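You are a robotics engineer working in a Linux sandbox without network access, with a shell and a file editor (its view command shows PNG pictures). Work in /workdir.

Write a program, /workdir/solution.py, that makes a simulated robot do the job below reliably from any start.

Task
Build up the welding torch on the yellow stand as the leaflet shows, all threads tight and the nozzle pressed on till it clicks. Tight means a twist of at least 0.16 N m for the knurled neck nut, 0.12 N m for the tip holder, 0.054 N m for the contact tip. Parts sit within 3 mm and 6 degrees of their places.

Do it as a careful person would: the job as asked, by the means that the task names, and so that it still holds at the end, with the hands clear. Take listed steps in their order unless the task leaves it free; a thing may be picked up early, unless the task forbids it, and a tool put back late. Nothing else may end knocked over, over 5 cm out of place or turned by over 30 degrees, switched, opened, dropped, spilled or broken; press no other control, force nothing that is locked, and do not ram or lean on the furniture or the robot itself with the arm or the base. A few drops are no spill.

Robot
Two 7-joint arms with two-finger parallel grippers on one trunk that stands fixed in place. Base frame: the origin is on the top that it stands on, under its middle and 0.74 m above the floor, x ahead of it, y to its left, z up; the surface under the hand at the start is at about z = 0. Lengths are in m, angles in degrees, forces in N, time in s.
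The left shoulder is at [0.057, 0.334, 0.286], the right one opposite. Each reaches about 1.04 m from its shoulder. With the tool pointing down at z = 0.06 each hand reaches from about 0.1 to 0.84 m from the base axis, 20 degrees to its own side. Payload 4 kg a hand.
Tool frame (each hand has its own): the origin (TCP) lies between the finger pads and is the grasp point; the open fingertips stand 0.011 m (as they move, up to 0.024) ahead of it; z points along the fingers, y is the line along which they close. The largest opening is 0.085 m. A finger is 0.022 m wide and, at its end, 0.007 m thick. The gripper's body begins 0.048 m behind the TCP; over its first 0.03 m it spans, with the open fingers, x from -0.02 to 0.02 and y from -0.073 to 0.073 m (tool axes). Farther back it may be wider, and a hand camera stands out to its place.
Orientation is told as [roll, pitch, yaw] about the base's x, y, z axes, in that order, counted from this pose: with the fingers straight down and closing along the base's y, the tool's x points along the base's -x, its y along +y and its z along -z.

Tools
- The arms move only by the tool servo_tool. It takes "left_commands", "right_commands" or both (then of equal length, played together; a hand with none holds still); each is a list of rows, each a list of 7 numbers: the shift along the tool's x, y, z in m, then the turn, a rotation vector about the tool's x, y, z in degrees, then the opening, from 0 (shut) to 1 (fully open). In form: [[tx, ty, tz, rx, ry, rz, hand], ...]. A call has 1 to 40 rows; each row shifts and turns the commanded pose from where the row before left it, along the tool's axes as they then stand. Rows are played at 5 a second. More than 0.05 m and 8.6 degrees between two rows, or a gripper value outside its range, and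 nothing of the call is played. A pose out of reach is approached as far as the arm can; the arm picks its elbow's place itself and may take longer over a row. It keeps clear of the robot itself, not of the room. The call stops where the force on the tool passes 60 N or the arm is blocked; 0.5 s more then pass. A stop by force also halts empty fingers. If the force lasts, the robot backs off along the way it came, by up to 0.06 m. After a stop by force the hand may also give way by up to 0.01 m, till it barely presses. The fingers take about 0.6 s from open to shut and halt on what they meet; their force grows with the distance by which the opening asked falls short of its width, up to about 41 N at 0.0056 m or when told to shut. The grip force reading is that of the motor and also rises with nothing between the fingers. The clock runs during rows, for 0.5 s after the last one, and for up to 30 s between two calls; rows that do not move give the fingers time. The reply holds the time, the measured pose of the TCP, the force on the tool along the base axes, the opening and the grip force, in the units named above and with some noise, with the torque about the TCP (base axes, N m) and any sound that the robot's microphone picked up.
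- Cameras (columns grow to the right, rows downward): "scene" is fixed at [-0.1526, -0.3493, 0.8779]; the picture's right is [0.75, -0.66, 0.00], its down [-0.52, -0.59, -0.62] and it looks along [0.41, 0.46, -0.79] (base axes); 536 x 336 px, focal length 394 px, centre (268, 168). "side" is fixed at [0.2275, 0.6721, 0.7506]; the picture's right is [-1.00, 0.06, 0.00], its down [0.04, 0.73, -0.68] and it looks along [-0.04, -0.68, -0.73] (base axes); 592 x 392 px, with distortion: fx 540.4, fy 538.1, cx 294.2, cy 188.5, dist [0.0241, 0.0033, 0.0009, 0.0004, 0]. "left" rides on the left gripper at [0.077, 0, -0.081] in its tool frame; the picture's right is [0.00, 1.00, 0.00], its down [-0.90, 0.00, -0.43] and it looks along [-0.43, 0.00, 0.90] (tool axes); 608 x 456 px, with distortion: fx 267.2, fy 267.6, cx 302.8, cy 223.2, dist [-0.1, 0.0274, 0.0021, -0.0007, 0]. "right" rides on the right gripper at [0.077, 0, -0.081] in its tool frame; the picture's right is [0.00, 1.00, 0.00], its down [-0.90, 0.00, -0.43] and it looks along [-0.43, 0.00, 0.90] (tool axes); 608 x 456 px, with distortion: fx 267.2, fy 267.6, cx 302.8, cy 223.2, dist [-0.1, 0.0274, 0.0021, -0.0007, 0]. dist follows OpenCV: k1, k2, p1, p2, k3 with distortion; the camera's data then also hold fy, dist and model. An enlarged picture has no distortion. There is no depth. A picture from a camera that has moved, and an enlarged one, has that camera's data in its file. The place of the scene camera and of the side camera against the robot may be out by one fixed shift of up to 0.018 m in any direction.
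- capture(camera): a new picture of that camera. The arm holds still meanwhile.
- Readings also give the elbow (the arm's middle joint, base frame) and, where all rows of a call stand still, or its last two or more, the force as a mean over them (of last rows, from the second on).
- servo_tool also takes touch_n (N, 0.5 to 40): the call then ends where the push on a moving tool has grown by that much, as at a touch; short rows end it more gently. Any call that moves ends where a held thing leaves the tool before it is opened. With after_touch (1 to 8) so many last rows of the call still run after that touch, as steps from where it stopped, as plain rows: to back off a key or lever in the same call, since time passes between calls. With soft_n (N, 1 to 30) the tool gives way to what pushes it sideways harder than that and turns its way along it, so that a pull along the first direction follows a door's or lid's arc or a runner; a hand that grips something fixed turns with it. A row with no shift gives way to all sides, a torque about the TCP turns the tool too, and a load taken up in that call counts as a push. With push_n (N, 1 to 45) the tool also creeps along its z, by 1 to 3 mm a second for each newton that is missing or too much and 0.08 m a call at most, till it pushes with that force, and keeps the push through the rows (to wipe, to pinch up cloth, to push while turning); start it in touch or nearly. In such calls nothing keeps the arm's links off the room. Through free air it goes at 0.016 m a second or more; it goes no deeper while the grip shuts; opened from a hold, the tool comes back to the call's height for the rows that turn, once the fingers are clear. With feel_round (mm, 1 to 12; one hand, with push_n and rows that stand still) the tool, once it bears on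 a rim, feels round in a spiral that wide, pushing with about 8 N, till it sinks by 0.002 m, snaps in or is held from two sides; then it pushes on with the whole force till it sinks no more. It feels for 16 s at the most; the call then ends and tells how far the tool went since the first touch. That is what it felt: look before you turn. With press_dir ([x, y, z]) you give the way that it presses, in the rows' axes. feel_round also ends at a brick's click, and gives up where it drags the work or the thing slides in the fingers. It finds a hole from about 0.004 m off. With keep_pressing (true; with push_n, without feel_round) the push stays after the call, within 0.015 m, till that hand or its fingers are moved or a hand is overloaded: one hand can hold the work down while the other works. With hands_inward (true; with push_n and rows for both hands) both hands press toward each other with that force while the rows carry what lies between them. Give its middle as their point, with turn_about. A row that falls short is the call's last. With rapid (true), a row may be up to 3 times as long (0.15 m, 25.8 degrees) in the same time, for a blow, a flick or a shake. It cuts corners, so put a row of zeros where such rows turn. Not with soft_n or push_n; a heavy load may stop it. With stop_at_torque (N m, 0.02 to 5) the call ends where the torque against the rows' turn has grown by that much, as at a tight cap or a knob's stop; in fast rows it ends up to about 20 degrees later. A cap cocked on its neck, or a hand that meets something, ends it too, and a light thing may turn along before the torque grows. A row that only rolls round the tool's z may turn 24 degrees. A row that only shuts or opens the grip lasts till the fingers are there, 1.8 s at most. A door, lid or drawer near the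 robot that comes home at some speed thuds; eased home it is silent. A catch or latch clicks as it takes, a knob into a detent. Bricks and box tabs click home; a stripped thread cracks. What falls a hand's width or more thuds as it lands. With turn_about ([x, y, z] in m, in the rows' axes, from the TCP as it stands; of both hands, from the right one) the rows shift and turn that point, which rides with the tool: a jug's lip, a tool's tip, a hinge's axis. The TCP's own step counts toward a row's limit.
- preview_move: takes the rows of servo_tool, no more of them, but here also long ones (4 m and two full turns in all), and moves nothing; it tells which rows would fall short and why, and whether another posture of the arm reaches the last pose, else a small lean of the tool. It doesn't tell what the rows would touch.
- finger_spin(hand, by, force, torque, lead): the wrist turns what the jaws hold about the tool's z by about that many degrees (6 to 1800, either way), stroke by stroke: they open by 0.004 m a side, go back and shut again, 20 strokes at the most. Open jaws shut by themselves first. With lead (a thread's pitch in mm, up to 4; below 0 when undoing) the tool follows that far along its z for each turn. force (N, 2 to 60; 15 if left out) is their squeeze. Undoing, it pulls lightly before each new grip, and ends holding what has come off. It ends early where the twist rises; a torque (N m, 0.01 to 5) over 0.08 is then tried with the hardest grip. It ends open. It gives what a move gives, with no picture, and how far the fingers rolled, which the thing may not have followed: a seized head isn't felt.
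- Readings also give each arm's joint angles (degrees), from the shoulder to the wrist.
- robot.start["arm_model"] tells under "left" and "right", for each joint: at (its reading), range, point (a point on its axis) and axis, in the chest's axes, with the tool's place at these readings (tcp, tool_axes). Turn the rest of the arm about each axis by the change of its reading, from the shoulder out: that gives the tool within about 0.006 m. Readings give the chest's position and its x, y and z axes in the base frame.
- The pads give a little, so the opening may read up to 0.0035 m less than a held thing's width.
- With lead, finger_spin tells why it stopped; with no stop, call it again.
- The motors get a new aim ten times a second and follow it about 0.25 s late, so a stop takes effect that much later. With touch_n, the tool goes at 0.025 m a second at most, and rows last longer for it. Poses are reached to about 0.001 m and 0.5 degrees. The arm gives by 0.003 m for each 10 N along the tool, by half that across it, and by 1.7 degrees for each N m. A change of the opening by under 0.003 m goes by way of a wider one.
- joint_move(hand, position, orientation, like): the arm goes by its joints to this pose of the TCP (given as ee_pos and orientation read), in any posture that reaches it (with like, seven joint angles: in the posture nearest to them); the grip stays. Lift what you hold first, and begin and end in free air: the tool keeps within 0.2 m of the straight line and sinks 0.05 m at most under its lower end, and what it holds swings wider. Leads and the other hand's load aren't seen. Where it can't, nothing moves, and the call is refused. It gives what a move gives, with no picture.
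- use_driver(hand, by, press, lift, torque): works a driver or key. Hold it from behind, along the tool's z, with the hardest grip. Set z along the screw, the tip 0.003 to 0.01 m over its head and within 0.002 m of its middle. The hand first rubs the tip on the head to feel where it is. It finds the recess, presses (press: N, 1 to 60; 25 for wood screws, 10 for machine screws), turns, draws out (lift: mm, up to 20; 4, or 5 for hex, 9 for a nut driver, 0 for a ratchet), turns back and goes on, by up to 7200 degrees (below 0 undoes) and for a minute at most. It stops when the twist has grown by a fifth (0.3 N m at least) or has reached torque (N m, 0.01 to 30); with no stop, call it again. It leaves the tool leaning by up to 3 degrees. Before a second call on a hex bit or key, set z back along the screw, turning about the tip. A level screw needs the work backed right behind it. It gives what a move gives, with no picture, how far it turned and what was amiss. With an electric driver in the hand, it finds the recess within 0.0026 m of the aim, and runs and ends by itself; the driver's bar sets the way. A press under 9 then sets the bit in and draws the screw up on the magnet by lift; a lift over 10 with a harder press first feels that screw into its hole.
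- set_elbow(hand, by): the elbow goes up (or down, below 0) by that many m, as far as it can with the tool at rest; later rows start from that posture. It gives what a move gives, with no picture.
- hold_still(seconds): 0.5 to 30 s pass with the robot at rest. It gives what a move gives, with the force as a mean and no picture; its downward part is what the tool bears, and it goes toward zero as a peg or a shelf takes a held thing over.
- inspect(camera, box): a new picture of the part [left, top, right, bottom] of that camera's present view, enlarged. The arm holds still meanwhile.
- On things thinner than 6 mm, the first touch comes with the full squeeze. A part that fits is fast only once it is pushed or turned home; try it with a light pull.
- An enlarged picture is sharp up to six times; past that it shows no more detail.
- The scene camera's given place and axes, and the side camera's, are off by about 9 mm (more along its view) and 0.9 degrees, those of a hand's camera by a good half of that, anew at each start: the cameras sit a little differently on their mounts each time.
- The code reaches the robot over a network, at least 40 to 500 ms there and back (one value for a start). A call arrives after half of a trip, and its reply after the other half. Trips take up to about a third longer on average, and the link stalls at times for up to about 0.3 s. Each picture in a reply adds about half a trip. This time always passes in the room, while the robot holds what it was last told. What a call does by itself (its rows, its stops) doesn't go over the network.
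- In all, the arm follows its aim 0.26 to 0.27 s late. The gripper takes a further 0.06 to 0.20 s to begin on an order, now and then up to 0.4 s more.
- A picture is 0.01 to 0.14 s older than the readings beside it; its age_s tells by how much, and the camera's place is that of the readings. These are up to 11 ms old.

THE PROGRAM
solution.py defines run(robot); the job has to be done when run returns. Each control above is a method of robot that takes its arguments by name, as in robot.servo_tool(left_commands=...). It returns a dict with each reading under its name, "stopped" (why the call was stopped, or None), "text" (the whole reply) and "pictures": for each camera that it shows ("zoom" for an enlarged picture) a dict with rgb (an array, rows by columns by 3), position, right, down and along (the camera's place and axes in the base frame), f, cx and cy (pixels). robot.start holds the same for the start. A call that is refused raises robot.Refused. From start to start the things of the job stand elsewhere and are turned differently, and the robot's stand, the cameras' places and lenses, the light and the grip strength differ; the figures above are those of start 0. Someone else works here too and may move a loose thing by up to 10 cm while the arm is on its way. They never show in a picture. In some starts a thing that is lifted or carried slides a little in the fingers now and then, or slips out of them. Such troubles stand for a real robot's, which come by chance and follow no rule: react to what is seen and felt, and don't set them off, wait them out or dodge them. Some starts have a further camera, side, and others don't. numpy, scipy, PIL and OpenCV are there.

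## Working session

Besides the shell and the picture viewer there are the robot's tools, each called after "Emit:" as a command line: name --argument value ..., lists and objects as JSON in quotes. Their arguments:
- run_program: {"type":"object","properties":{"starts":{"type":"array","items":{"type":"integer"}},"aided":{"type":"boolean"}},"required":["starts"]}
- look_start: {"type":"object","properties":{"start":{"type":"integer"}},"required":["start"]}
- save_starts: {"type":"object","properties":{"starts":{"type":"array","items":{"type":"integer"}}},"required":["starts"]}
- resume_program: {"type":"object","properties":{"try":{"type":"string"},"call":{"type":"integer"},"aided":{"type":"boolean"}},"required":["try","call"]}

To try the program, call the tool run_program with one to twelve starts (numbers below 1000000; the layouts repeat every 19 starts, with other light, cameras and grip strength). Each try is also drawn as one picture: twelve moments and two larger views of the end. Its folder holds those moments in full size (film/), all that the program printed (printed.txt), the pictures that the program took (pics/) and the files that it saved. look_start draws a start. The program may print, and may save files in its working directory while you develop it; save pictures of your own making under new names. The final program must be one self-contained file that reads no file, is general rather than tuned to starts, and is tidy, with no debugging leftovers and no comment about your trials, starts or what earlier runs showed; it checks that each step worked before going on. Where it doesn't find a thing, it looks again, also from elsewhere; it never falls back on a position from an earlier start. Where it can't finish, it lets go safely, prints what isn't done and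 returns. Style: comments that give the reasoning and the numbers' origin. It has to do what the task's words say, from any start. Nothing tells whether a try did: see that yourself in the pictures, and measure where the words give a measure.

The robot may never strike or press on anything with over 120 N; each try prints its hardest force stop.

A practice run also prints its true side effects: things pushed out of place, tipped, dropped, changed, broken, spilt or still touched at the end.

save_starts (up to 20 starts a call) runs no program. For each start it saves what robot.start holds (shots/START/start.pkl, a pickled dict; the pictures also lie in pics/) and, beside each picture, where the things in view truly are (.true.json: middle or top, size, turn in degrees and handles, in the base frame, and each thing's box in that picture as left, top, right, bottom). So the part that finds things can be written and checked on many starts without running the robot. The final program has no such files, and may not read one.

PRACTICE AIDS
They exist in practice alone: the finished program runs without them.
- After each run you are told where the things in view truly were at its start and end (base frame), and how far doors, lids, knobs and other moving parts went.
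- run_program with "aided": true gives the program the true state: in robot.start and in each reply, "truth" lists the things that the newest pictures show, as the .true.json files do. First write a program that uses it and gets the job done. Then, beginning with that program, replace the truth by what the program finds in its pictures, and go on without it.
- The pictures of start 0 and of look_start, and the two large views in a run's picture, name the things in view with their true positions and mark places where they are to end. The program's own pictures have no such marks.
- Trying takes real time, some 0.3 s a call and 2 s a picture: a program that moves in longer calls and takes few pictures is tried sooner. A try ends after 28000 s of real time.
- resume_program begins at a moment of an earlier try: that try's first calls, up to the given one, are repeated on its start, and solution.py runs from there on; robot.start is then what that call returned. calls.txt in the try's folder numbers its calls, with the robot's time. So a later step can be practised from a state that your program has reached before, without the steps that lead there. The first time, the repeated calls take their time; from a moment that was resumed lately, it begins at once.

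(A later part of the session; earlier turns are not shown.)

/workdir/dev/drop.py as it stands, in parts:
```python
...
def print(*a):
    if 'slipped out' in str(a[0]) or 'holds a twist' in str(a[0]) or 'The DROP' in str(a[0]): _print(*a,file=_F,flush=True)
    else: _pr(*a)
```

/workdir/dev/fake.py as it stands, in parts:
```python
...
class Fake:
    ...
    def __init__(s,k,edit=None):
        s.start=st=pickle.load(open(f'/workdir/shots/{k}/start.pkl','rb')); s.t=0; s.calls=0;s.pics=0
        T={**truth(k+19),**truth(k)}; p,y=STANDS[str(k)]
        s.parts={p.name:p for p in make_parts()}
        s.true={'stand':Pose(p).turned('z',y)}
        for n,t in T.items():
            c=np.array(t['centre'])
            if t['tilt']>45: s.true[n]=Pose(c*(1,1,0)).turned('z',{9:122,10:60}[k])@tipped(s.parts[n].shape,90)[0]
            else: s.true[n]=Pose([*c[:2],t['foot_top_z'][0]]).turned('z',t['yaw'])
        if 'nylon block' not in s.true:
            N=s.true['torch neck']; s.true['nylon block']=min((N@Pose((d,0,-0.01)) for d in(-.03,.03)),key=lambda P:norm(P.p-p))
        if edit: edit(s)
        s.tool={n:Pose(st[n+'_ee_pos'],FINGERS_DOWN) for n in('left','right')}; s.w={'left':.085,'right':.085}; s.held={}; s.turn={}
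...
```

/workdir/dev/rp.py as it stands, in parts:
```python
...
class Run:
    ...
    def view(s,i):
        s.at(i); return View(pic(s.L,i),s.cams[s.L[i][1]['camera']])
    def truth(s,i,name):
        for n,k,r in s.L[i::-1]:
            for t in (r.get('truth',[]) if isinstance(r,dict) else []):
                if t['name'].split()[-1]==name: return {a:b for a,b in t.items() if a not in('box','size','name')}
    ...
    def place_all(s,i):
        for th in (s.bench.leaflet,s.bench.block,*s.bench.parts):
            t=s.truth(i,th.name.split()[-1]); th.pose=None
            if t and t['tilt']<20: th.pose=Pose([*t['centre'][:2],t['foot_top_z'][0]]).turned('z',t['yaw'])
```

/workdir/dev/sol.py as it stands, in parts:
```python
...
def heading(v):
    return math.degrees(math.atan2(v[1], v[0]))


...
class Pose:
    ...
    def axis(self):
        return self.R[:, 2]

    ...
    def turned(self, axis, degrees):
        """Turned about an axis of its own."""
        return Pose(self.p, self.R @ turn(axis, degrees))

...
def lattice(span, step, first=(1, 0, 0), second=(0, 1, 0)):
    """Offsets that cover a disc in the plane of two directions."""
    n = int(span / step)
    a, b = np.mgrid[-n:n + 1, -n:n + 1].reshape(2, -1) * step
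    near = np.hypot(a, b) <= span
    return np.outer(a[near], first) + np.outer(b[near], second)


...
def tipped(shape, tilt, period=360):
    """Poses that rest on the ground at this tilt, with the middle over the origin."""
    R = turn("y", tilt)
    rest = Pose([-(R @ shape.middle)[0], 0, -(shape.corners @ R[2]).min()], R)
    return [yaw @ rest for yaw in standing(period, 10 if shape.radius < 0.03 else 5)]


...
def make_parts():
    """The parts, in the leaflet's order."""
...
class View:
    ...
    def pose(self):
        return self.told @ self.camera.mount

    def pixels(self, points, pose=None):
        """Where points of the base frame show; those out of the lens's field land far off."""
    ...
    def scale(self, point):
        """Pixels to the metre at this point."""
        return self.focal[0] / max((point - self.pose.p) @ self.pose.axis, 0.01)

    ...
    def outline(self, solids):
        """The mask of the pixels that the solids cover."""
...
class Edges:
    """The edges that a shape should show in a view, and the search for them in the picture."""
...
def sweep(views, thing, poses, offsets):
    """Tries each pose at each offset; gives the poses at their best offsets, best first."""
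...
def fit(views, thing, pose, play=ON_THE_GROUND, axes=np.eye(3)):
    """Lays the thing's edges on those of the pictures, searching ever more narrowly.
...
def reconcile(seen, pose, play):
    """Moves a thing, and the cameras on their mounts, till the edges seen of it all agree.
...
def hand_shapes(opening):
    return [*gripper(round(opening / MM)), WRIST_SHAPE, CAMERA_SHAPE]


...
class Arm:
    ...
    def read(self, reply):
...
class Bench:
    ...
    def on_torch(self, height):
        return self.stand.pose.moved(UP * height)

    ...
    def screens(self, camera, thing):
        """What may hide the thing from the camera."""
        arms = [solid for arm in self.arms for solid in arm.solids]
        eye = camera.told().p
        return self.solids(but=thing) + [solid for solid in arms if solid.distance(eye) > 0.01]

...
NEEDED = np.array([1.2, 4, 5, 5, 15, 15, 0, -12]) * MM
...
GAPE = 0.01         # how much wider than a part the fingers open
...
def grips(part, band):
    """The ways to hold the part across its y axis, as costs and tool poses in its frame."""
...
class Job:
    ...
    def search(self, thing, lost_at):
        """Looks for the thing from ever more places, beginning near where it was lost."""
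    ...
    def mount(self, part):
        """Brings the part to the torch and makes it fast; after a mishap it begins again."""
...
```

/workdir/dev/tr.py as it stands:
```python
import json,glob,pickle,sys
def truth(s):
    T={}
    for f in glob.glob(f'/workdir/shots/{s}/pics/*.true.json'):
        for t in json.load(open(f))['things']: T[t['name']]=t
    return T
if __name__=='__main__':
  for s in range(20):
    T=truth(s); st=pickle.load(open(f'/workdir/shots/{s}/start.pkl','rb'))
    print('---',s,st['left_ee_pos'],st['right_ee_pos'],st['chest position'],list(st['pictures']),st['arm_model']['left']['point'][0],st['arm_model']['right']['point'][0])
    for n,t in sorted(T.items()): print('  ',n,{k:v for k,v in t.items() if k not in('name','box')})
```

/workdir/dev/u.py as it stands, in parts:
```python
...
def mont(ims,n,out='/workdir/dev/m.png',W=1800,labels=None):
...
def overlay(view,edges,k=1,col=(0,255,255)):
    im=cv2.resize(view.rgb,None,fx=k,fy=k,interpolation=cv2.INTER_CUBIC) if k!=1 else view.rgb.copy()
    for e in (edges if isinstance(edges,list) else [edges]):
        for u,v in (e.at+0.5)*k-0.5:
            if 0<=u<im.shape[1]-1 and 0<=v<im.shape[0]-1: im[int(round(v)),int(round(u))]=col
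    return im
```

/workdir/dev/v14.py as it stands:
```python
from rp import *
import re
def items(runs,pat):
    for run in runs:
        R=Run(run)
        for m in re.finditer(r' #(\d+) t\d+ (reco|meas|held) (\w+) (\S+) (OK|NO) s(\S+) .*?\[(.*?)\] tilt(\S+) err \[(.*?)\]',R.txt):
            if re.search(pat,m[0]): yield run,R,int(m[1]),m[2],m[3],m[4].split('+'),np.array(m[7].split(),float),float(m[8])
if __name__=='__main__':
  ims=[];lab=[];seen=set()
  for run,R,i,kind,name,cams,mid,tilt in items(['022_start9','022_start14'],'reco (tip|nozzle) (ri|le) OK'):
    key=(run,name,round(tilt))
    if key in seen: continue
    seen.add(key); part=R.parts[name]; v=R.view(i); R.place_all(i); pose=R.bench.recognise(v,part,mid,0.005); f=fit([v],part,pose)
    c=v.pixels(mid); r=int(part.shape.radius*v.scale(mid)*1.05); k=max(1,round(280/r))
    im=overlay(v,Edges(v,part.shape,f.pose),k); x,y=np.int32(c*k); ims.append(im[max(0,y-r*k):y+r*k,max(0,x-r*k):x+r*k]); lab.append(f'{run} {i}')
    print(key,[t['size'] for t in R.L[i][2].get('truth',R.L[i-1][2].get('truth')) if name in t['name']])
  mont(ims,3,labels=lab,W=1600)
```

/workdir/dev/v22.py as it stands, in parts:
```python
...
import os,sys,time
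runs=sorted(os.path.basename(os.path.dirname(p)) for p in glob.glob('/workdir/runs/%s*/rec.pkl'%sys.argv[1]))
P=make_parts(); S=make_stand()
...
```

```bash
cd /workdir/runs; head -8 029_start53/log.txt | cut -c1-150; awk '/PLAN contact tip/{f=1} f' 029_start53/log.txt | grep -v " NO " | awk '/TOUCH/{n++; if(n>3) next} !/TOUCH/{n=0} {print}' | cut -c1-150 | head -42; cd ../dev; export OMP_NUM_THREADS=1 OPENBLAS_NUM_THREADS=1
cat > v25.py <<'E'
from rp import *
import sys
ims=[];lab=[]
for run in sys.argv[1:]:
    R=Run(run); B=R.bench
    ii=[i for i,(n,k,r) in enumerate(R.L[:75]) if n=='inspect' and k['camera']=='scene']
    j=[i for i,(n,k,r) in enumerate(R.L[:75]) if n=='capture'][-1]
    i=[i for i in ii if i<j][-1]; v=R.view(i); R.place_all(i); v.screens=[s for s in B.screens(v.camera,B.stand) if v.outline([s]).any()]
    ims.append(overlay(v,Edges(v,B.stand.shape,B.stand.pose))); lab.append(f'{run} {i}')
mont(ims,2,labels=lab,W=1600)
E
python v25.py 029_start53 029_start41
```

```text
 #9 t19 reco leaflet ri OK s0.91 sh0.94 c0.80 alt0.00 [ 0.5194 -0.017   0.1343] tilt0.2 err [-3.6 -4.   1.3] T0 1.1s
 #10 t19 reco stand le OK s0.69 sh0.78 c0.65 alt0.00 [ 0.1934 -0.0338  0.0399] tilt0.2  0.9s
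CAL [ 0.19   -0.0401  0.    ] -90.07 
    left [ 7.7  1.6 -8.7] [ 0.04 -0.13 -0.19] 
    right [-4.6  0.1 -2.3] [0.07 0.19 0.28] 
    scene [ 6.5 -3.2  4.1] [-1.24  0.55 -0.39]
 #42 t113 reco leaflet ri OK s0.90 sh0.94 c0.82 alt0.00 [ 0.5206 -0.0135  0.1325] tilt0.0 err [-2.4 -0.5 -0.5] T0 1.0s
 #43 t113 reco block ri OK s0.88 sh1.00 c0.87 alt0.00 [ 0.3045 -0.2875  0.012 ] tilt0.0 err [-0.5 -0.5 -0. ] T0 0.3s
PLAN contact tip left lean 10 [ 0.1125 -0.1661  0.0361] q [-82.  41. 106.  -8.  24.  26.]
 #524 t1288 reco tip le OK s0.78 sh1.00 c0.81 alt0.24 [ 0.1137 -0.1667  0.016 ] tilt0.0 err [-0.3  0.3  0. ] T0 0.2s
   #529 t1305 servo l [0.1601, -0.0833, 0.3295] F [0.0, 0.1, 0.5] T [0.02, -0.02, -0.02] w 0.0 heard: thud
The DROP contact tip way [0.1601, -0.0833, 0.3295]
The contact tip: it slipped out of the fingers.
 #538 t1319 meas diffuser sc OK s0.79 sh1.00 c0.67 alt0.00 [ 0.1911 -0.0419  0.2079] tilt1.6 err [ 1.1 -1.9  2.9] T0 0.3s
 #544 t1330 reco block ri OK s0.89 sh1.00 c0.91 alt0.00 [ 0.3043 -0.2873  0.012 ] tilt0.0 err [-0.7 -0.3 -0. ] T0 0.3s
 #545 t1330 reco tip sc OK s0.90 sh0.82 c0.64 alt0.63 [ 0.1564 -0.1071  0.016 ] tilt0.0 err [  7.4 -11.1 -10. ] T0 0.4s
PLAN contact tip left lean 0 [ 0.1576 -0.1109  0.0376] q [-78.  40. 105.   0.  35.  -6.]
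 #548 t1344 reco tip le OK s0.75 sh1.00 c0.86 alt0.45 [ 0.1483 -0.0955  0.0256] tilt0.0 err [-0.7  0.5 -0.4] T0 0.2s
 #555 t1360 held tip le+sc OK s0.65 sh0.83 c0.48 alt0.00 [ 0.1897 -0.0422  0.2706] tilt2.6 err [ 0.7 -2.2  4.6] T1 1.2s
 #558 t1363 held tip le+sc OK s0.68 sh0.81 c0.48 alt0.00 [ 0.1915 -0.0401  0.266 ] tilt0.2 err [ 1.5 -2.1  4. ] T3 1.2s
   #562 t1372 servo l [0.1887, -0.0425, 0.2517] F [-0.1, 0.5, 0.2] T [0.02, 0.01, -0.01] w 0.0101 row 3: TOUCH
 #566 t1376 held tip le+sc OK s0.68 sh0.82 c0.49 alt0.00 [ 0.1903 -0.0399  0.266 ] tilt0.1 err [ 1.3 -1.9  4. ] T3 1.2s
   #570 t1385 servo l [0.1894, -0.0419, 0.2502] F [1.9, 0.1, 0.4] T [0.04, -0.02, 0.0] w 0.0101 row 3: TOUCH
   #572 t1388 servo l [0.1897, -0.0399, 0.252] F [-0.5, 0.5, 0.8] T [0.01, 0.02, 0.02] w 0.0101 row 3: TOUCH
   #575 t1394 servo l [0.1928, -0.0404, 0.2516] F [-0.9, 0.9, 0.4] T [-0.01, 0.01, 0.02] w 0.0101 row 3: TOUCH
The contact tip: it catches on its way down.
 #625 t1500 held tip le OK s0.57 sh0.83 c0.48 alt0.00 [0.2414 0.1392 0.0749] tilt0.4 err [0.4 2.2 3.9] T1 0.3s
 #627 t1502 held tip le OK s0.59 sh0.83 c0.50 alt0.00 [0.2407 0.1398 0.0836] tilt0.2 err [0.7 1.8 4.6] T1 0.3s
   #630 t1509 servo l [0.2392, 0.1411, 0.0389] F [-0.3, -0.1, 0.8] T [0.0, -0.03, 0.03] w 0.0101 row 5: TOUCH
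 #633 t1513 meas diffuser sc OK s0.78 sh1.00 c0.65 alt0.00 [ 0.1913 -0.0417  0.2076] tilt1.6 err [ 1.3 -2.7  2.6] T0 0.3s
PLAN contact tip left lean -10 [0.2426 0.1379 0.0387] q [-46.  32. 130.  -1.  28.  -2.]
 #635 t1520 reco tip le OK s0.80 sh1.00 c0.87 alt0.41 [0.2385 0.1389 0.016 ] tilt0.0 err [-0.5 -0.1  0. ] T0 0.2s
 #642 t1535 held tip le+sc OK s0.70 sh0.81 c0.42 alt0.00 [ 0.1933 -0.0409  0.2696] tilt3.4 err [ 1.3 -1.9  3.6] T1 1.1s
 #645 t1543 held tip le+sc OK s0.55 sh0.80 c0.22 alt0.00 [ 0.1893 -0.0401  0.2648] tilt0.3 err [-1.7  1.9  3.8] T3 0.6s
   #646 t1547 set_e l [0.1888, -0.0403, 0.2778] F [0.0, -0.1, -0.1] T [0.01, 0.02, -0.01] w 0.0101 left hand out of reach, approached as far as the ar
 #649 t1552 held tip le+sc OK s0.60 sh0.80 c0.43 alt0.00 [ 0.1898 -0.0407  0.267 ] tilt0.2 err [ 0.8 -2.7  4. ] T3 1.2s
   #653 t1562 servo l [0.1885, -0.0412, 0.2468] F [0.9, -0.1, 1.0] T [0.03, -0.01, 0.01] w 0.0101 row 3: TOUCH
 #657 t1565 held tip le+sc OK s0.65 sh0.81 c0.41 alt0.00 [ 0.1907 -0.0404  0.2657] tilt0.1 err [ 0.7 -2.4  3.7] T3 1.1s
   #661 t1574 servo l [0.1888, -0.0409, 0.2466] F [-0.3, -0.1, -0.1] T [0.02, 0.01, 0.01] w 0.0101 row 3: TOUCH
The contact tip: it catches on its way down.
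 #665 t1584 held tip le OK s0.58 sh0.80 c0.38 alt0.00 [0.2385 0.1399 0.0714] tilt0.2 err [ 0.5 -2.1  3.4] T1 0.2s
   #668 t1591 servo l [0.2425, 0.141, 0.0322] F [-0.3, 0.2, 0.5] T [0.0, 0.03, 0.01] w 0.0101 row 7: TOUCH
 #671 t1595 meas diffuser sc OK s0.80 sh1.00 c0.67 alt0.00 [ 0.1913 -0.0416  0.2081] tilt1.5 err [ 1.3 -1.6  3.1] T0 0.3s
PLAN contact tip left lean -10 [0.2461 0.1399 0.0378] q [-40.  32. 132. -11.  25. -19.]
 #673 t1599 reco tip le OK s0.79 sh1.00 c0.87 alt0.44 [0.2411 0.1428 0.016 ] tilt0.0 err [ 0.1 -0.2  0. ] T0 0.2s
 #680 t1613 held tip le+sc OK s0.68 sh0.81 c0.42 alt0.00 [ 0.195  -0.0454  0.2692] tilt3.2 err [ 2.  -2.4  4.2] T0 1.0s
 #683 t1616 held tip le+sc OK s0.66 sh0.80 c0.39 alt0.00 [ 0.1896 -0.0382  0.2676] tilt0.3 err [ 0.6 -2.2  4.6] T3 1.1s
 #686 t1620 held tip le+sc OK s0.68 sh0.81 c0.42 alt0.00 [ 0.1894 -0.0404  0.265 ] tilt0.1 err [ 1.4 -2.4  4. ] T3 1.2s
   #690 t1629 servo l [0.1885, -0.0418, 0.2474] F [1.1, 0.2, -0.4] T [0.0, -0.03, 0.02] w 0.0099 row 4: TOUCH
 #694 t1633 held tip le+sc OK s0.64 sh0.81 c0.41 alt0.00 [ 0.1901 -0.04    0.2656] tilt0.2 err [ 1.1 -2.   3.6] T3 1.2s
```

View /workdir/dev/m.png

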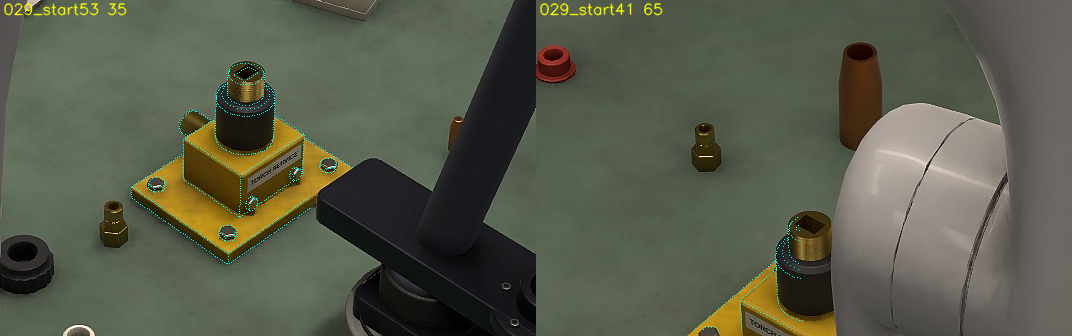

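```bash
cd /workdir/dev; export OMP_NUM_THREADS=1 OPENBLAS_NUM_THREADS=1
cat > v26.py <<'E'
"""error of the fixed cameras at working height, for several ways to calibrate"""
from v14 import *
import os,sys
runs=sorted(os.path.basename(os.path.dirname(p)) for p in glob.glob('/workdir/runs/%s*/rec.pkl'%sys.argv[1]))
def scr(R,v,th): v.screens=[s for s in R.bench.screens(v.camera,th) if v.outline([s]).any()]; return v
for run in runs:
    its=list(items([run],'meas (holder|diffuser|tip) \S+ OK'))
    if not its: continue
    R=its[0][1]; B=R.bench
    for cam in B.fixed:
        if not cam.calibrated: continue
        tests=[]
        for _,_,i,kind,name,cams,mid,tilt in its:
            if cam.name[:2] in cams:
                j=i-len(cams)+1+cams.index(cam.name[:2]); v=R.view(j); R.place_all(i); part=R.parts[name]; t=R.truth(i,name)
                if abs(t['foot_top_z'][0]-part.seat)<0.0006 and t['tilt']<1: tests.append((scr(R,v,part),part,B.on_torch(part.seat).turned('z',t['yaw']-heading(B.stand.pose.R[:,0]))))
        if not tests: continue
        def err():
            es=[]
            for v,part,P in tests[:3]:
                g=sweep([v],part,[P],lattice(0.005,0.0005,v.pose.R[:,0],v.pose.R[:,1]))[0]; f=fit([v],part,g,(3,3,3,0,0,5)); es.append((v.pixels(f.pose.p)-v.pixels(P.p))/v.scale(P.p)*1e3)
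            return np.median(es,0).round(1)
        caps=[i for i,(n,k,r) in enumerate(R.L[:60]) if n=='capture']
        i=[i for i,(n,k,r) in enumerate(R.L[:60]) if n=='inspect' and k['camera']==cam.name and i<caps[-1]][-1]
        v=R.view(i); R.place_all(i); scr(R,v,B.stand); out=[err()]
        for k in range(2):
            f=fit([v],B.stand,B.stand.pose,(5,5,5,2,2,2)); _,miss=reconcile(f.seen,B.stand.pose,np.zeros(6)); out.append(err())
        old=sol.MOUNT_PLAY; sol.MOUNT_PLAY=(8,8,12,1,1,1)
        for k in range(2):
            cam.calibrated=False; f=fit([v],B.stand,B.stand.pose,(5,5,5,2,2,2)); _,miss=reconcile(f.seen,B.stand.pose,np.zeros(6))
        out.append(err()); sol.MOUNT_PLAY=old
        print(run[1:3],run[9:],cam.name,len(tests),*out,f'sh{f.share:.2f} s{f.support:.2f} miss {miss*1e3:.2f}',(cam.mount.p*1e3).round())
E
python v26.py '02[489]'
```

```text
24 0 scene 3 [0.2 0.1] [0.  0.2] [0.  0.2] [0.  0.2] sh0.96 s0.69 miss 0.21 [-3. 18. -1.]
24 10 scene 2 [-0.6  0. ] [-0.6 -0.1] [-0.5 -0.1] [-0.6  0.1] sh1.00 s0.63 miss 0.20 [ 0. 17.  1.]
24 12 scene 3 [0.1 0.1] [0.2 0.1] [0.2 0.1] [0.2 0.1] sh1.00 s0.66 miss 0.27 [ 2. 15. -2.]
24 3 side 5 [-0.4  0.6] [-0.4  0.5] [-0.4  0.5] [-0.4  0.5] sh1.00 s0.73 miss 0.28 [-2.  5.  0.]
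24 5 scene 2 [-0.2 -0. ] [-0.2 -0.1] [-0.2 -0.1] [-0.2 -0.2] sh1.00 s0.63 miss 0.19 [ 2. 18. 17.]
24 8 scene 1 [-0.6  0.2] [-0.7  0.3] [-0.7  0.3] [-0.6  0.3] sh1.00 s0.64 miss 0.18 [-5.  5.  7.]
28 1 scene 1 [ 5.5 -2.2] [ 1.1 -2. ] [5.9 0.1] [ 0.4 -3.9] sh0.29 s0.59 miss 0.17 [  0. -38.   8.]
28 1 side 2 [-0.4  0.4] [-0.4  0.4] [-0.5  0.4] [-0.5  0.4] sh0.94 s0.67 miss 0.18 [-3. 15.  9.]/workdir/dev/v26.py:7: SyntaxWarning: invalid escape sequence '\S'
  its=list(items([run],'meas (holder|diffuser|tip) \S+ OK'))
Traceback (most recent call last):
  File "/workdir/dev/v26.py", line 27, in <module>
    f=fit([v],B.stand,B.stand.pose,(5,5,5,2,2,2)); _,miss=reconcile(f.seen,B.stand.pose,np.zeros(6)); out.append(err())
                                                          ~~~~~~~~~^^^^^^^^^^^^^^^^^^^^^^^^^^^^^^^^^
  File "/workdir/dev/sol.py", line 674, in reconcile
    state = least_squares(lambda state: np.r_[misses(state) / (0.2 * MM), state],
            ~~~~~~~~~~~~~^^^^^^^^^^^^^^^^^^^^^^^^^^^^^^^^^^^^^^^^^^^^^^^^^^^^^^^^
  File "/workdir/dev/sol.py", line 674, in <lambda>
    state = least_squares(lambda state: np.r_[misses(state) / (0.2 * MM), state],
                                              ~~~~~~^^^^^^^
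  File "/workdir/dev/sol.py", line 671, in misses
    return np.concatenate([e.misses(at) * e.merit / e.view.scale(at.p) for e in seen])
           ~~~~~~~~~~~~~~^^^^^^^^^^^^^^^^^^^^^^^^^^^^^^^^^^^^^^^^^^^^^^^^^^^^^^^^^^^^^
ValueError: need at least one array to concatenate
```

```bash
cd /workdir/dev; export OMP_NUM_THREADS=1 OPENBLAS_NUM_THREADS=1
python - <<'E'
s=open('v26.py').read()
s=s.replace("""caps=[i for i,(n,k,r) in enumerate(R.L[:60]) if n=='capture']""","""caps=[int(re.search(r'CAL.*? #(\\d+) t',R.txt,re.S)[1])]""").replace("'meas (holder","r'meas (holder")
open('v26.py','w').write(s)
E
python v26.py '02[89]'
```

```text
28 1 scene 1 [ 5.5 -2.2] [ 1.1 -2. ] [5.9 0.1] [ 0.4 -3.9] sh0.29 s0.59 miss 0.17 [  0. -38.   8.]
28 1 side 2 [-0.4  0.4] [-0.4  0.4] [-0.5  0.4] [-0.5  0.4] sh0.94 s0.67 miss 0.18 [-3. 15.  9.]
28 2 scene 1 [0.2 0.3] [0.2 0.4] [0.2 0.4] [0.2 0.4] sh0.99 s0.66 miss 0.33 [13. 10.  7.]
28 4 scene 1 [0.  0.4] [-0.2  0.4] [-0.2  0.4] [-0.3  0.4] sh0.90 s0.64 miss 0.26 [ 11.  13. -11.]
28 4 side 2 [-0.2 -0.1] [-0.  -0.1] [-0.1 -0.1] [-0.1 -0.1] sh1.00 s0.73 miss 0.20 [ 4. 11. 24.]
28 6 side 3 [-0.1  0.4] [-0.1  0.3] [-0.1  0.3] [-0.2  0.2] sh1.00 s0.68 miss 0.28 [-5. 16.  6.]
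28 7 side 3 [0.3 0.6] [0.3 0.7] [0.2 0.7] [0.2 0.7] sh1.00 s0.64 miss 0.18 [-3. 10.  8.]
28 9 scene 2 [-0.5  0.1] [-0.5  0. ] [-0.5 -0. ] [-0.6  0.1] sh1.00 s0.62 miss 0.23 [ -3.  21. -14.]
29 49 scene 2 [-0.5  0.3] [-0.4  0.2] [-0.4  0.3] [-0.4  0.3] sh1.00 s0.69 miss 0.24 [ 4. 24. -4.]
29 52 side 1 [-0.2  0.3] [-0.2  0.3] [-0.3  0.3] [-0.2  0.2] sh1.00 s0.67 miss 0.21 [ 1. 14. -1.]
29 53 scene 10 [ 0.6 -3.4] [0.6 0.3] [0.7 0.4] [0.7 0.5] sh0.94 s0.64 miss 0.22 [ 9. 32.  9.]
29 56 scene 2 [-0.1  0.1] [-0.1  0.1] [-0.1  0.1] [-0.1  0.1] sh1.00 s0.65 miss 0.27 [ 12.  10. -10.]
```

```bash
cd /workdir/runs; grep -E "reco nut.* OK|PLAN" 029_start54/log.txt | cut -c1-150 | head -12; echo; awk '/DROP torch/{f=1} f' 029_start41/log.txt | grep -v "reco.* NO " | grep -v "reco block"| awk '/TOUCH/{n++; if(n>2) next} !/TOUCH/{n=0} {print}' | cut -c1-150 | head -64
```

```text
 #49 t108 reco nut ri OK s0.78 sh1.00 c0.72 alt0.60 [0.3147 0.1359 0.0095] tilt0.0 err [-1.3 -2.1 -0.5] T0 0.5s
PLAN torch neck right lean -10 [ 0.2924 -0.5241  0.08  ] q [-39.  28. 122.  -2.  40.  -6.]
PLAN torch neck right lean -10 [ 0.3514 -0.3732  0.07  ] q [-16.  27. 127.  14.  33.  35.]
PLAN knurled neck nut right lean -30 [0.3221 0.1291 0.0274] q [43. 52. 92. 42. 48. 54.]
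 #140 t345 reco nut ri OK s0.70 sh1.00 c0.71 alt0.41 [0.3166 0.1377 0.0095] tilt0.0 err [ 0.6 -0.3 -0.5] T0 0.2s
 #167 t387 reco nut le OK s0.62 sh1.00 c0.27 alt0.44 [ 0.3563 -0.0147  0.0095] tilt180.0 err [-0.7  1.3 -0.5] T180 0.5s
PLAN knurled neck nut NONE
 #173 t411 reco nut le OK s0.61 sh1.00 c0.45 alt0.34 [ 0.3565 -0.0155  0.0095] tilt180.0 err [-0.5  0.5 -0.5] T180 0.4s
PLAN knurled neck nut NONE
PLAN gas nozzle left lean 0 [ 0.2801 -0.0312  0.03  ] q [-59.  39. 111.   0.  30.   0.]
PLAN gas nozzle left lean 0 [ 0.2801 -0.0312  0.03  ] q [-59.  39. 111.   0.  30.   0.]
 #177 t440 reco nut le OK s0.54 sh1.00 c0.68 alt0.38 [ 0.3576 -0.0156  0.0095] tilt180.0 err [ 0.6  0.4 -0.5] T180 0.4s

The DROP torch neck way [0.3039, -0.2719, 0.2189]
The torch neck: it slipped out of the fingers.
 #65 t161 meas neck sc NO s0.50 sh0.17 c0.58 alt0.00 [ 0.1926 -0.1365  0.1331] tilt6.6 err [-116.4  148.5   78.1] T0 1.5s
 #69 t172 meas neck ri NO s0.00 sh0.00 c0.00 alt0.00 [ 0.19 -0.14  0.13] tilt0.0 err [-119.  145.   75.] T0 0.9s
 #107 t271 reco neck le OK s0.68 sh1.00 c0.25 alt0.50 [ 0.3113 -0.2861  0.055 ] tilt0.0 err [ 2.3 -1.1  0. ] T0 1.4s
PLAN torch neck left lean 10 [ 0.3119 -0.2852  0.07  ] q [-64.  57.  59. -10.  59.  64.]
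 #110 t292 reco neck le OK s0.73 sh1.00 c0.35 alt0.22 [ 0.3094 -0.2846  0.055 ] tilt0.0 err [0.4 0.4 0. ] T0 0.3s
 #116 t312 held neck le OK s0.68 sh0.96 c0.26 alt0.00 [ 0.1909 -0.1393  0.2099] tilt0.2 err [-0.1  0.7 -0.1] T0 0.5s
   #120 t321 servo l [0.1896, -0.1398, 0.1674] F [-0.2, 0.2, 0.4] T [-0.04, -0.01, 0.01] w 0.0166 row 6: TOUCH
   #123 t327 servo l [0.1903, -0.1394, 0.1676] F [-0.9, -0.4, 1.2] T [0.01, -0.03, 0.02] w 0.0166 row 3: TOUCH
 #184 t447 held neck le OK s0.63 sh0.99 c0.34 alt0.00 [ 0.1905 -0.1401  0.206 ] tilt0.2 err [-0.5 -0.1 -3. ] T4 0.5s
   #188 t457 servo l [0.1888, -0.1404, 0.1671] F [-0.2, 0.5, 0.2] T [0.01, 0.03, -0.02] w 0.0166 row 9: TOUCH
   #191 t463 servo l [0.1894, -0.1383, 0.1674] F [-0.3, -0.2, 0.9] T [-0.04, 0.04, -0.01] w 0.0166 row 3: TOUCH
The torch neck: it catches on its way down.
 #343 t774 held neck le NO s0.35 sh0.98 c0.36 alt0.00 [0.4528 0.1392 0.181 ] tilt0.1 err [ -1.2  -1.8 -16. ] T13 0.4s
 #345 t778 held neck le NO s0.37 sh0.98 c0.36 alt0.00 [0.4487 0.14   0.1772] tilt0.2 err [ -1.3  -1.  -15.8] T13 0.4s
PLAN torch neck left lean 10 [0.4486 0.1394 0.0667] q [-32.  34. 113.  18.  29. -78.]
 #356 t811 reco neck le OK s0.79 sh1.00 c0.20 alt0.37 [0.4848 0.1741 0.0097] tilt92.0 err [ 1.8 -0.9 -0.3] T92 1.4s
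PLAN torch neck left lean -30 [0.4807 0.1701 0.0247] q [  3.  74.  64. -36.  95. 153.]
 #360 t829 reco neck le OK s0.55 sh1.00 c0.22 alt0.00 [0.4838 0.1743 0.0097] tilt92.0 err [ 0.8 -0.7 -0.3] T92 0.3s
PLAN torch neck left lean -30 [0.4811 0.1716 0.0246] q [  3.  74.  64. -36.  96. 153.]
 #368 t858 held neck le OK s0.67 sh0.59 c0.07 alt0.00 [ 0.1907 -0.1431  0.2106] tilt0.2 err [-0.3 -0.1  0.6] T0 0.6s
 #370 t861 held neck le OK s0.88 sh0.60 c0.09 alt0.00 [ 0.1902 -0.1374  0.2089] tilt0.3 err [ 0.2 -0.4  0.9] T1 0.7s
   #374 t872 servo l [0.1995, -0.1505, 0.1352] F [0.7, -0.1, 0.7] T [0.03, 0.0, 0.01] w 0.0166 row 14: TOUCH
 #378 t876 meas neck le+ri OK s0.76 sh0.81 c0.26 alt0.00 [ 0.1892 -0.1396  0.1378] tilt1.1 err [-0.8  0.4 -0.2] T0 0.9s
The torch neck is on.
PLAN knurled neck nut left lean -30 [ 0.0687 -0.1675  0.0274] q [ -76.   42.  121. -105.   21.  -34.]
 #380 t891 reco nut le OK s0.70 sh1.00 c0.53 alt0.46 [ 0.0663 -0.1731  0.0095] tilt0.0 err [ 0.3 -0.1 -0.5] T0 0.2s
   #385 t904 servo l [0.0688, -0.166, 0.1418] F [-0.2, 0.9, 0.4] T [0.02, -0.04, -0.02] w 0.0003 heard: thud
The DROP knurled neck nut way [0.0688, -0.166, 0.1418]
The knurled neck nut: it slipped out of the fingers.
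 #389 t909 meas nut ri+sc NO s0.24 sh0.33 c1.00 alt0.00 [ 0.1905 -0.1404  0.101 ] tilt0.1 err [78.5 48.6 91. ] T180 1.3s
 #394 t926 meas nut ri+sc NO s0.24 sh0.33 c1.00 alt0.00 [ 0.1903 -0.1402  0.1013] tilt0.3 err [78.3 48.8 91.3] T180 1.1s
 #395 t926 meas neck ri NO s0.00 sh0.00 c0.00 alt0.00 [ 0.1892 -0.1396  0.1298] tilt1.1 err [-0.8  0.4 -8.2] T0 0.6s
 #396 t926 meas neck ri NO s0.00 sh0.00 c0.00 alt0.00 [ 0.1892 -0.1396  0.1298] tilt1.1 err [-0.8  0.4 -8.2] T0 0.6s
 #410 t939 reco neck sc OK s0.53 sh0.57 c0.22 alt0.44 [ 0.1142 -0.2072  0.0399] tilt50.0 err [-75.8 -67.2 -98.1] T0 2.6s
PLAN torch neck left lean 40 [ 0.0913 -0.2026  0.0775] q [-97.  39. 105.  41.  28.  16.]
 #426 t1023 reco neck ri OK s0.51 sh0.71 c0.61 alt0.42 [ 0.2244 -0.1942  0.0205] tilt94.0 err [  34.4  -54.2 -117.5] T0 3.0s
PLAN torch neck right lean -60 [ 0.2351 -0.205   0.0413] q [ 41.  50. 110.  -4.  65. 133.]
 #470 t1144 reco neck le OK s0.56 sh0.65 c0.40 alt0.65 [ 0.1726 -0.1019  0.0646] tilt0.0 err [-17.4  38.1 -73.4] T0 2.1s
PLAN torch neck left lean -10 [ 0.173  -0.1029  0.0796] q [-74.  41.  93.  -2.  56.  -6.]
The torch neck: it is nowhere to be seen.
 #669 t1787 meas neck ri NO s0.00 sh0.00 c0.00 alt0.00 [ 0.19 -0.14  0.13] tilt0.0 err [ 0.  0. -8.] T0 0.8s
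 #672 t1794 meas neck ri NO s0.00 sh0.00 c0.00 alt0.00 [ 0.19 -0.14  0.13] tilt0.0 err [ 0.  0. -8.] T0 0.9s
 #763 t2076 reco neck ri OK s0.48 sh0.52 c0.91 alt0.52 [ 0.1786 -0.0861  0.0576] tilt36.0 err [-11.4  53.9 -80.4] T0 3.9s
PLAN torch neck right lean 0 [ 0.188  -0.0855  0.0804] q [  31.   36.  125.   37.   50. -130.]
   #766 t2112 set_e r [0.1871, -0.0838, 0.2155] F [0.3, -0.8, 0.8] T [0.0, 0.0, -0.03] w 0.0856 right hand out of reach, approached as far as the arm 
 #830 t2297 reco neck ri OK s0.52 sh0.73 c0.54 alt0.42 [ 0.1822 -0.1052  0.0216] tilt96.0 err [  -7.8   34.8 -116.4] T0 4.4s
PLAN torch neck NONE
   #877 t2474 set_e r [0.1953, -0.083, 0.3426] F [0.1, 0.1, 0.8] T [-0.01, 0.03, 0.0] w 0.0856 right hand out of reach, approached as far as the arm c
The torch neck: it is nowhere to be seen.
 #1031 t2990 meas neck ri NO s0.00 sh0.00 c0.00 alt0.00 [ 0.19 -0.14  0.13] tilt0.0 err [ 0.  0. -8.] T0 0.8s
 #1034 t2997 meas neck ri NO s0.00 sh0.00 c0.00 alt0.00 [ 0.19 -0.14  0.13] tilt0.0 err [ 0.  0. -8.] T0 0.9s
 #1145 t3352 reco neck ri OK s0.56 sh0.66 c0.14 alt0.31 [ 0.0348 -0.2176  0.0097] tilt92.0 err [-155.2  -77.6 -128.3] T0 2.4s
PLAN torch neck NONE
 #1174 t3444 reco neck sc OK s0.53 sh0.60 c0.29 alt0.44 [ 0.1131 -0.2068  0.0386] tilt52.0 err [-76.9 -66.8 -99.4] T0 3.5s
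PLAN torch neck left lean -60 [ 0.12   -0.2077  0.0493] q [-79.  55.  70. -10.  67. -86.]
   #1226 t3664 set_e r [0.1263, -0.1819, 0.3435] F [0.3, -0.3, -0.9] T [0.0, -0.01, 0.03] w 0.0856 right hand out of reach, approached as far as the a
The torch neck: it is nowhere to be seen.
 #1357 t4102 meas neck sc OK s0.76 sh0.49 c0.26 alt0.00 [ 0.1902 -0.1402  0.1423] tilt1.5 err [ 0.2 -0.2  4.3] T0 0.7s
PLAN torch neck right lean -10 [ 0.1917 -0.1395  0.1673] q [ 48.   9. 128.   7.  53.  29.]
 #1365 t4156 held neck ri+sc OK s0.71 sh0.99 c0.12 alt0.00 [ 0.1929 -0.1379  0.2081] tilt0.0 err [2.9 2.1 3.1] T1 2.9s
 #1367 t4165 held neck ri OK s0.63 sh0.99 c0.13 alt0.00 [ 0.1905 -0.14    0.2091] tilt0.2 err [-2.5  2.   3.1] T1 0.9s
 #1370 t4173 held neck ri+sc OK s0.68 sh0.99 c0.12 alt0.00 [ 0.1897 -0.14    0.2096] tilt0.2 err [3.7 2.  2.6] T1 2.8s
```

```bash
cd /workdir/runs; grep -B9 -A6 "did not click" 029_start49/log.txt 029_start56/log.txt -h | cut -c1-150; echo; grep -B9 -A6 "no longer" 029_start56/log.txt | cut -c1-150
```

```text
 #602 t1452 meas nozzle le+sc NO s0.15 sh1.00 c0.12 alt0.00 [ 0.5431 -0.1034  0.2495] tilt14.0 err [163.1 -29.4 235.5] T90 0.8s
 #608 t1458 reco block sc OK s0.81 sh1.00 c0.80 alt0.00 [0.8163 0.0076 0.012 ] tilt0.0 err [2.3 0.6 0. ] T0 0.3s
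 #609 t1458 reco nozzle ri OK s0.87 sh1.00 c0.86 alt0.26 [ 0.3786 -0.0735  0.0133] tilt90.0 err [-1.4  0.5 -0.7] T90 0.8s
PLAN gas nozzle left lean -40 [ 0.3853 -0.0675  0.0262] q [-25.  62.  82. -49.  69. 145.]
 #612 t1473 reco nozzle le OK s0.84 sh1.00 c0.87 alt0.30 [ 0.3805 -0.0742  0.0133] tilt90.0 err [ 0.5 -0.2 -0.7] T90 0.2s
 #619 t1489 held nozzle le+sc OK s0.75 sh0.92 c0.64 alt0.00 [ 0.5415 -0.1085  0.3261] tilt0.1 err [-2.5  0.5 -1.9] T1 1.5s
   #623 t1503 servo l [0.5265, -0.106, 0.2335] F [0.2, -0.3, 0.2] T [-0.01, -0.02, -0.03] w 0.0259 row 27: TOUCH
 #628 t1510 meas nozzle le+sc OK s0.87 sh1.00 c0.85 alt0.00 [ 0.5413 -0.1097  0.2187] tilt1.5 err [-0.7  0.3 -0.3] T1 0.6s
   #634 t1536 servo r [0.5413, -0.1115, 0.277] F [1.1, 0.4, 2.7] T [-0.02, 0.02, 0.0] w 0.009 row 20: TOUCH
The gas nozzle: it did not click.
 #638 t1540 meas nozzle ri+le OK s0.64 sh1.00 c0.66 alt0.00 [ 0.5412 -0.1103  0.2197] tilt1.8 err [-0.8 -0.3  0.7] T2 0.7s
   #641 t1551 servo r [0.5413, -0.1096, 0.2662] F [-0.5, -0.5, 0.2] T [-0.01, 0.03, 0.0] w 0.0103 heard: snap row 24: TOUCH
 #645 t1555 meas nozzle ri+le OK s0.64 sh1.00 c0.72 alt0.00 [ 0.5395 -0.1102  0.2092] tilt0.3 err [-0.5 -0.2  0.2] T0 0.6s
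The gas nozzle is on.
The torch is built up.
real 1850 cpu 205 sim 1562.0 calls 648
--
 #319 t831 meas tip ri+le OK s0.72 sh0.96 c0.79 alt0.00 [ 0.5397 -0.1097  0.2247] tilt0.5 err [-0.3  0.3  0.7] T0 0.6s
The contact tip is on.
PLAN gas nozzle right lean 10 [ 0.3404 -0.1099  0.0296] q [  31.   38.  118.   15.   32. -143.]
 #321 t840 reco nozzle ri OK s0.70 sh1.00 c0.68 alt0.32 [ 0.3384 -0.1107  0.0335] tilt0.0 err [-0.6  0.3 -0.5] T0 0.2s
 #328 t858 held nozzle ri+sc OK s0.69 sh0.90 c0.61 alt0.00 [ 0.5395 -0.1088  0.3304] tilt0.1 err [-0.5  0.2  0.4] T0 1.2s
 #331 t860 held nozzle ri+sc OK s0.68 sh0.90 c0.64 alt0.00 [ 0.54   -0.1107  0.3319] tilt0.1 err [-0.  -0.7  0.9] T0 1.2s
   #335 t874 servo r [0.5417, -0.1091, 0.2153] F [-1.1, -0.4, -0.2] T [-0.04, 0.05, 0.0] w 0.0262 row 24: TOUCH
 #340 t881 meas nozzle ri+le OK s0.82 sh1.00 c0.78 alt0.00 [ 0.5418 -0.1102  0.2194] tilt0.9 err [-0.2 -0.2  0.4] T1 0.6s
   #343 t890 servo r [0.5415, -0.1095, 0.2767] F [0.8, -0.8, 2.6] T [0.0, 0.04, 0.02] w 0.0091 row 19: TOUCH
The gas nozzle: it did not click.
 #347 t894 meas nozzle ri+le OK s0.83 sh1.00 c0.74 alt0.00 [ 0.5424 -0.1098  0.219 ] tilt2.3 err [-0.6  0.2 -0. ] T2 0.8s
   #350 t905 servo r [0.5407, -0.1108, 0.2665] F [0.0, 1.0, 1.4] T [0.03, -0.04, -0.04] w 0.0102 heard: snap row 25: TOUCH
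 #354 t909 meas nozzle ri+le OK s0.63 sh1.00 c0.79 alt0.00 [ 0.5398 -0.1099  0.2103] tilt1.1 err [0.8 0.1 1.3] T0 0.6s
The gas nozzle is on.
The torch is built up.
real 1051 cpu 65 sim 916.7 calls 357

The torch neck is on.
PLAN knurled neck nut right lean 30 [ 0.6595 -0.005   0.0274] q [ 39.  57.  76. -44.  36.  89.]
 #81 t168 reco holder ri OK s0.67 sh1.00 c0.87 alt0.36 [ 0.6295 -0.0856  0.014 ] tilt0.0 err [-0.5 -0.6  0. ] T0 0.4s
 #82 t168 reco nut ri OK s0.72 sh0.84 c0.41 alt0.30 [ 0.6696 -0.0083  0.0095] tilt0.0 err [-0.4  0.7 -0.5] T0 0.3s
 #89 t182 held nut ri+sc OK s0.65 sh1.00 c0.31 alt0.00 [ 0.5389 -0.1093  0.2287] tilt0.2 err [-0.1 -0.3 -0.3] T0 1.3s
 #92 t184 held nut ri+sc OK s0.63 sh1.00 c0.21 alt0.00 [ 0.5412 -0.1101  0.2296] tilt0.4 err [ 0.2 -0.1  0.6] T1 1.2s
   #97 t202 servo r [0.5351, -0.1023, 0.1242] F [0.7, -0.3, 0.9] T [0.0, -0.03, -0.01] w 0.0381 row 20: TOUCH
 #102 t209 meas nut ri+le OK s0.73 sh0.92 c0.06 alt0.00 [ 0.5398 -0.1096  0.104 ] tilt0.8 err [-0.2  0.4  2. ] T0 1.2s
STROKES right lean -20 z 0.1218 arc 300
The knurled neck nut: it is no longer between the fingers.
 #110 t239 meas nut ri+sc OK s0.72 sh0.90 c0.35 alt0.00 [ 0.5395 -0.1096  0.1015] tilt0.9 err [-0.5  0.4 -0.5] T0 0.9s
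STROKES right lean -20 z 0.1218 arc 300
   #137 t338 servo r [0.5547, -0.1079, 0.1173] F [0.5, -0.6, 0.3] T [0.02, -0.02, -0.11] w 0.0366 row 5: the torque grew by the amount asked
The knurled neck nut holds a twist of 0.20 N m.
 #146 t353 meas nut ri+sc OK s0.73 sh0.90 c0.34 alt0.00 [ 0.5397 -0.1095  0.0971] tilt0.7 err [-0.3  0.5 -0.9] T0 0.9s
The knurled neck nut is on.
```

```bash
cd /workdir/dev; export OMP_NUM_THREADS=1 OPENBLAS_NUM_THREADS=1
cat > v27.py <<'E'
from fake import *
import collections
for p in make_parts():
    d=collections.defaultdict(list)
    for c,g in grips(p,p.band): d[round(np.degrees(np.arctan2(g.R[2,0],-g.R[2,2])))].append(c)
    print(p.name,{k:len(v) for k,v in d.items() if abs(k)>=60})
    for tilt in (0,*p.tilts):
        rest=tipped(p.shape,tilt,1)[0]; ok=collections.defaultdict(lambda:-99)
        for c,g in grips(p,p.band):
            for roll in (0,180):
                T=rest.turned('z',roll)@g
                if T.axis[2]>0.1: continue
                gaps=[T(s.corners)[:,2].min()-n for s,n in zip(hand_shapes(p.band.width+GAPE),NEEDED)]
                k=round(np.degrees(np.arctan2(g.R[2,0],-g.R[2,2]))); ok[k]=max(ok[k],min(gaps)*1e3)
        print('   tilt',tilt,{k:round(v) for k,v in ok.items() if v>0})
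E
python v27.py
```

```text
torch neck {-130: 36, -120: 38, -110: 40, -100: 40, -90: 40, -80: 40, -70: 39, -60: 39, 60: 39, 70: 39, 80: 40, 90: 40, 100: 40, 110: 40, 120: 38, 130: 36}
   tilt 0 {-70: 15, -60: 37, -50: 59, -40: 69, -30: 69, -20: 69, -10: 69, 0: 69, 10: 69, 20: 69, 30: 69, 40: 69, 50: 69, 60: 69, 70: 60, 80: 40, 90: 20}
   tilt 92 {-130: 6, -120: 6, -110: 6, -100: 6, -90: 6, -80: 6, -70: 6, -60: 6, -50: 6, -40: 6, -30: 6, 50: 6, 60: 6, 70: 6, 80: 6, 90: 6, 100: 6, 110: 6, 120: 6, 130: 6}
knurled neck nut {-130: 7, -120: 8, -110: 11, -100: 20, -90: 30, -80: 22, -70: 19, -60: 17, 60: 17, 70: 19, 80: 22, 90: 30, 100: 20, 110: 11, 120: 8, 130: 7}
   tilt 0 {-40: 7, -30: 7, -20: 7, -10: 7, 0: 11, 10: 7, 20: 7, 30: 7, 40: 7, 50: 7, 60: 7}
   tilt 90 {-130: 15, -120: 15, -110: 15, -100: 15, -90: 15, -80: 15, -70: 15, -60: 15, -50: 15, -40: 15, -30: 15, -20: 4, 40: 4, 50: 15, 60: 15, 70: 15, 80: 15, 90: 15, 100: 15, 110: 15, 120: 15, 130: 15}
   tilt 180 {}
insulator {-100: 5, -90: 15, -80: 9, -70: 5, -60: 5, 60: 5, 70: 5, 80: 9, 90: 15, 100: 5}
   tilt 0 {-40: 5, -30: 5, -20: 5, -10: 6, 0: 9, 10: 6, 20: 5, 30: 5, 40: 5, 50: 5, 60: 5}
   tilt 106 {-100: 1, -90: 3, 90: 3, 100: 1}
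   tilt 180 {}
tip holder {-110: 4, -100: 12, -90: 20, -80: 13, -70: 11, -60: 9, 60: 9, 70: 11, 80: 13, 90: 20, 100: 12, 110: 4}
   tilt 0 {-50: 9, -40: 18, -30: 18, -20: 18, -10: 18, 0: 22, 10: 18, 20: 18, 30: 18, 40: 18, 50: 18, 60: 18, 70: 9}
   tilt 97 {-100: 2, -90: 1, 90: 1, 100: 2}
   tilt 180 {}
gas diffuser {-130: 6, -120: 8, -110: 10, -100: 18, -90: 25, -80: 22, -70: 17, -60: 16, 60: 16, 70: 17, 80: 22, 90: 25, 100: 18, 110: 10, 120: 8, 130: 6}
   tilt 0 {-40: 6, -30: 6, -20: 6, -10: 6, 0: 6, 10: 6, 20: 6, 30: 6, 40: 6, 50: 6, 60: 6}
   tilt 90 {-130: 2, -120: 5, -110: 5, -100: 5, -90: 5, -80: 5, -70: 5, -60: 5, -50: 5, -40: 5, -30: 5, 50: 5, 60: 5, 70: 5, 80: 5, 90: 5, 100: 5, 110: 5, 120: 5, 130: 2}
contact tip {-130: 11, -120: 14, -110: 20, -100: 26, -90: 35, -80: 28, -70: 25, -60: 24, 60: 24, 70: 25, 80: 28, 90: 35, 100: 26, 110: 20, 120: 14, 130: 11}
   tilt 0 {-50: 7, -40: 16, -30: 16, -20: 16, -10: 16, 0: 20, 10: 16, 20: 16, 30: 16, 40: 16, 50: 16, 60: 16, 70: 7}
   tilt 90 {-130: 0, -120: 0, -110: 1, -100: 1, -90: 1, -80: 1, -70: 1, -60: 0, -50: 0, -40: 0, -30: 0, 50: 0, 60: 0, 70: 1, 80: 1, 90: 1, 100: 1, 110: 1, 120: 0, 130: 0}
gas nozzle {-130: 37, -120: 38, -110: 39, -100: 43, -90: 45, -80: 44, -70: 42, -60: 42, 60: 42, 70: 42, 80: 44, 90: 45, 100: 43, 110: 39, 120: 38, 130: 37}
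   tilt 0 {-60: 2, -50: 25, -40: 36, -30: 36, -20: 36, -10: 36, 0: 36, 10: 36, 20: 36, 30: 36, 40: 36, 50: 35, 60: 35, 70: 26, 80: 5}
   tilt 90 {-130: 9, -120: 9, -110: 9, -100: 10, -90: 10, -80: 10, -70: 9, -60: 9, -50: 9, -40: 9, -30: 9, 50: 9, 60: 9, 70: 9, 80: 10, 90: 10, 100: 10, 110: 9, 120: 9, 130: 9}
   tilt 180 {-130: 36, -120: 39, -110: 34, -100: 19, -90: 6, 120: 6, 130: 26}
```

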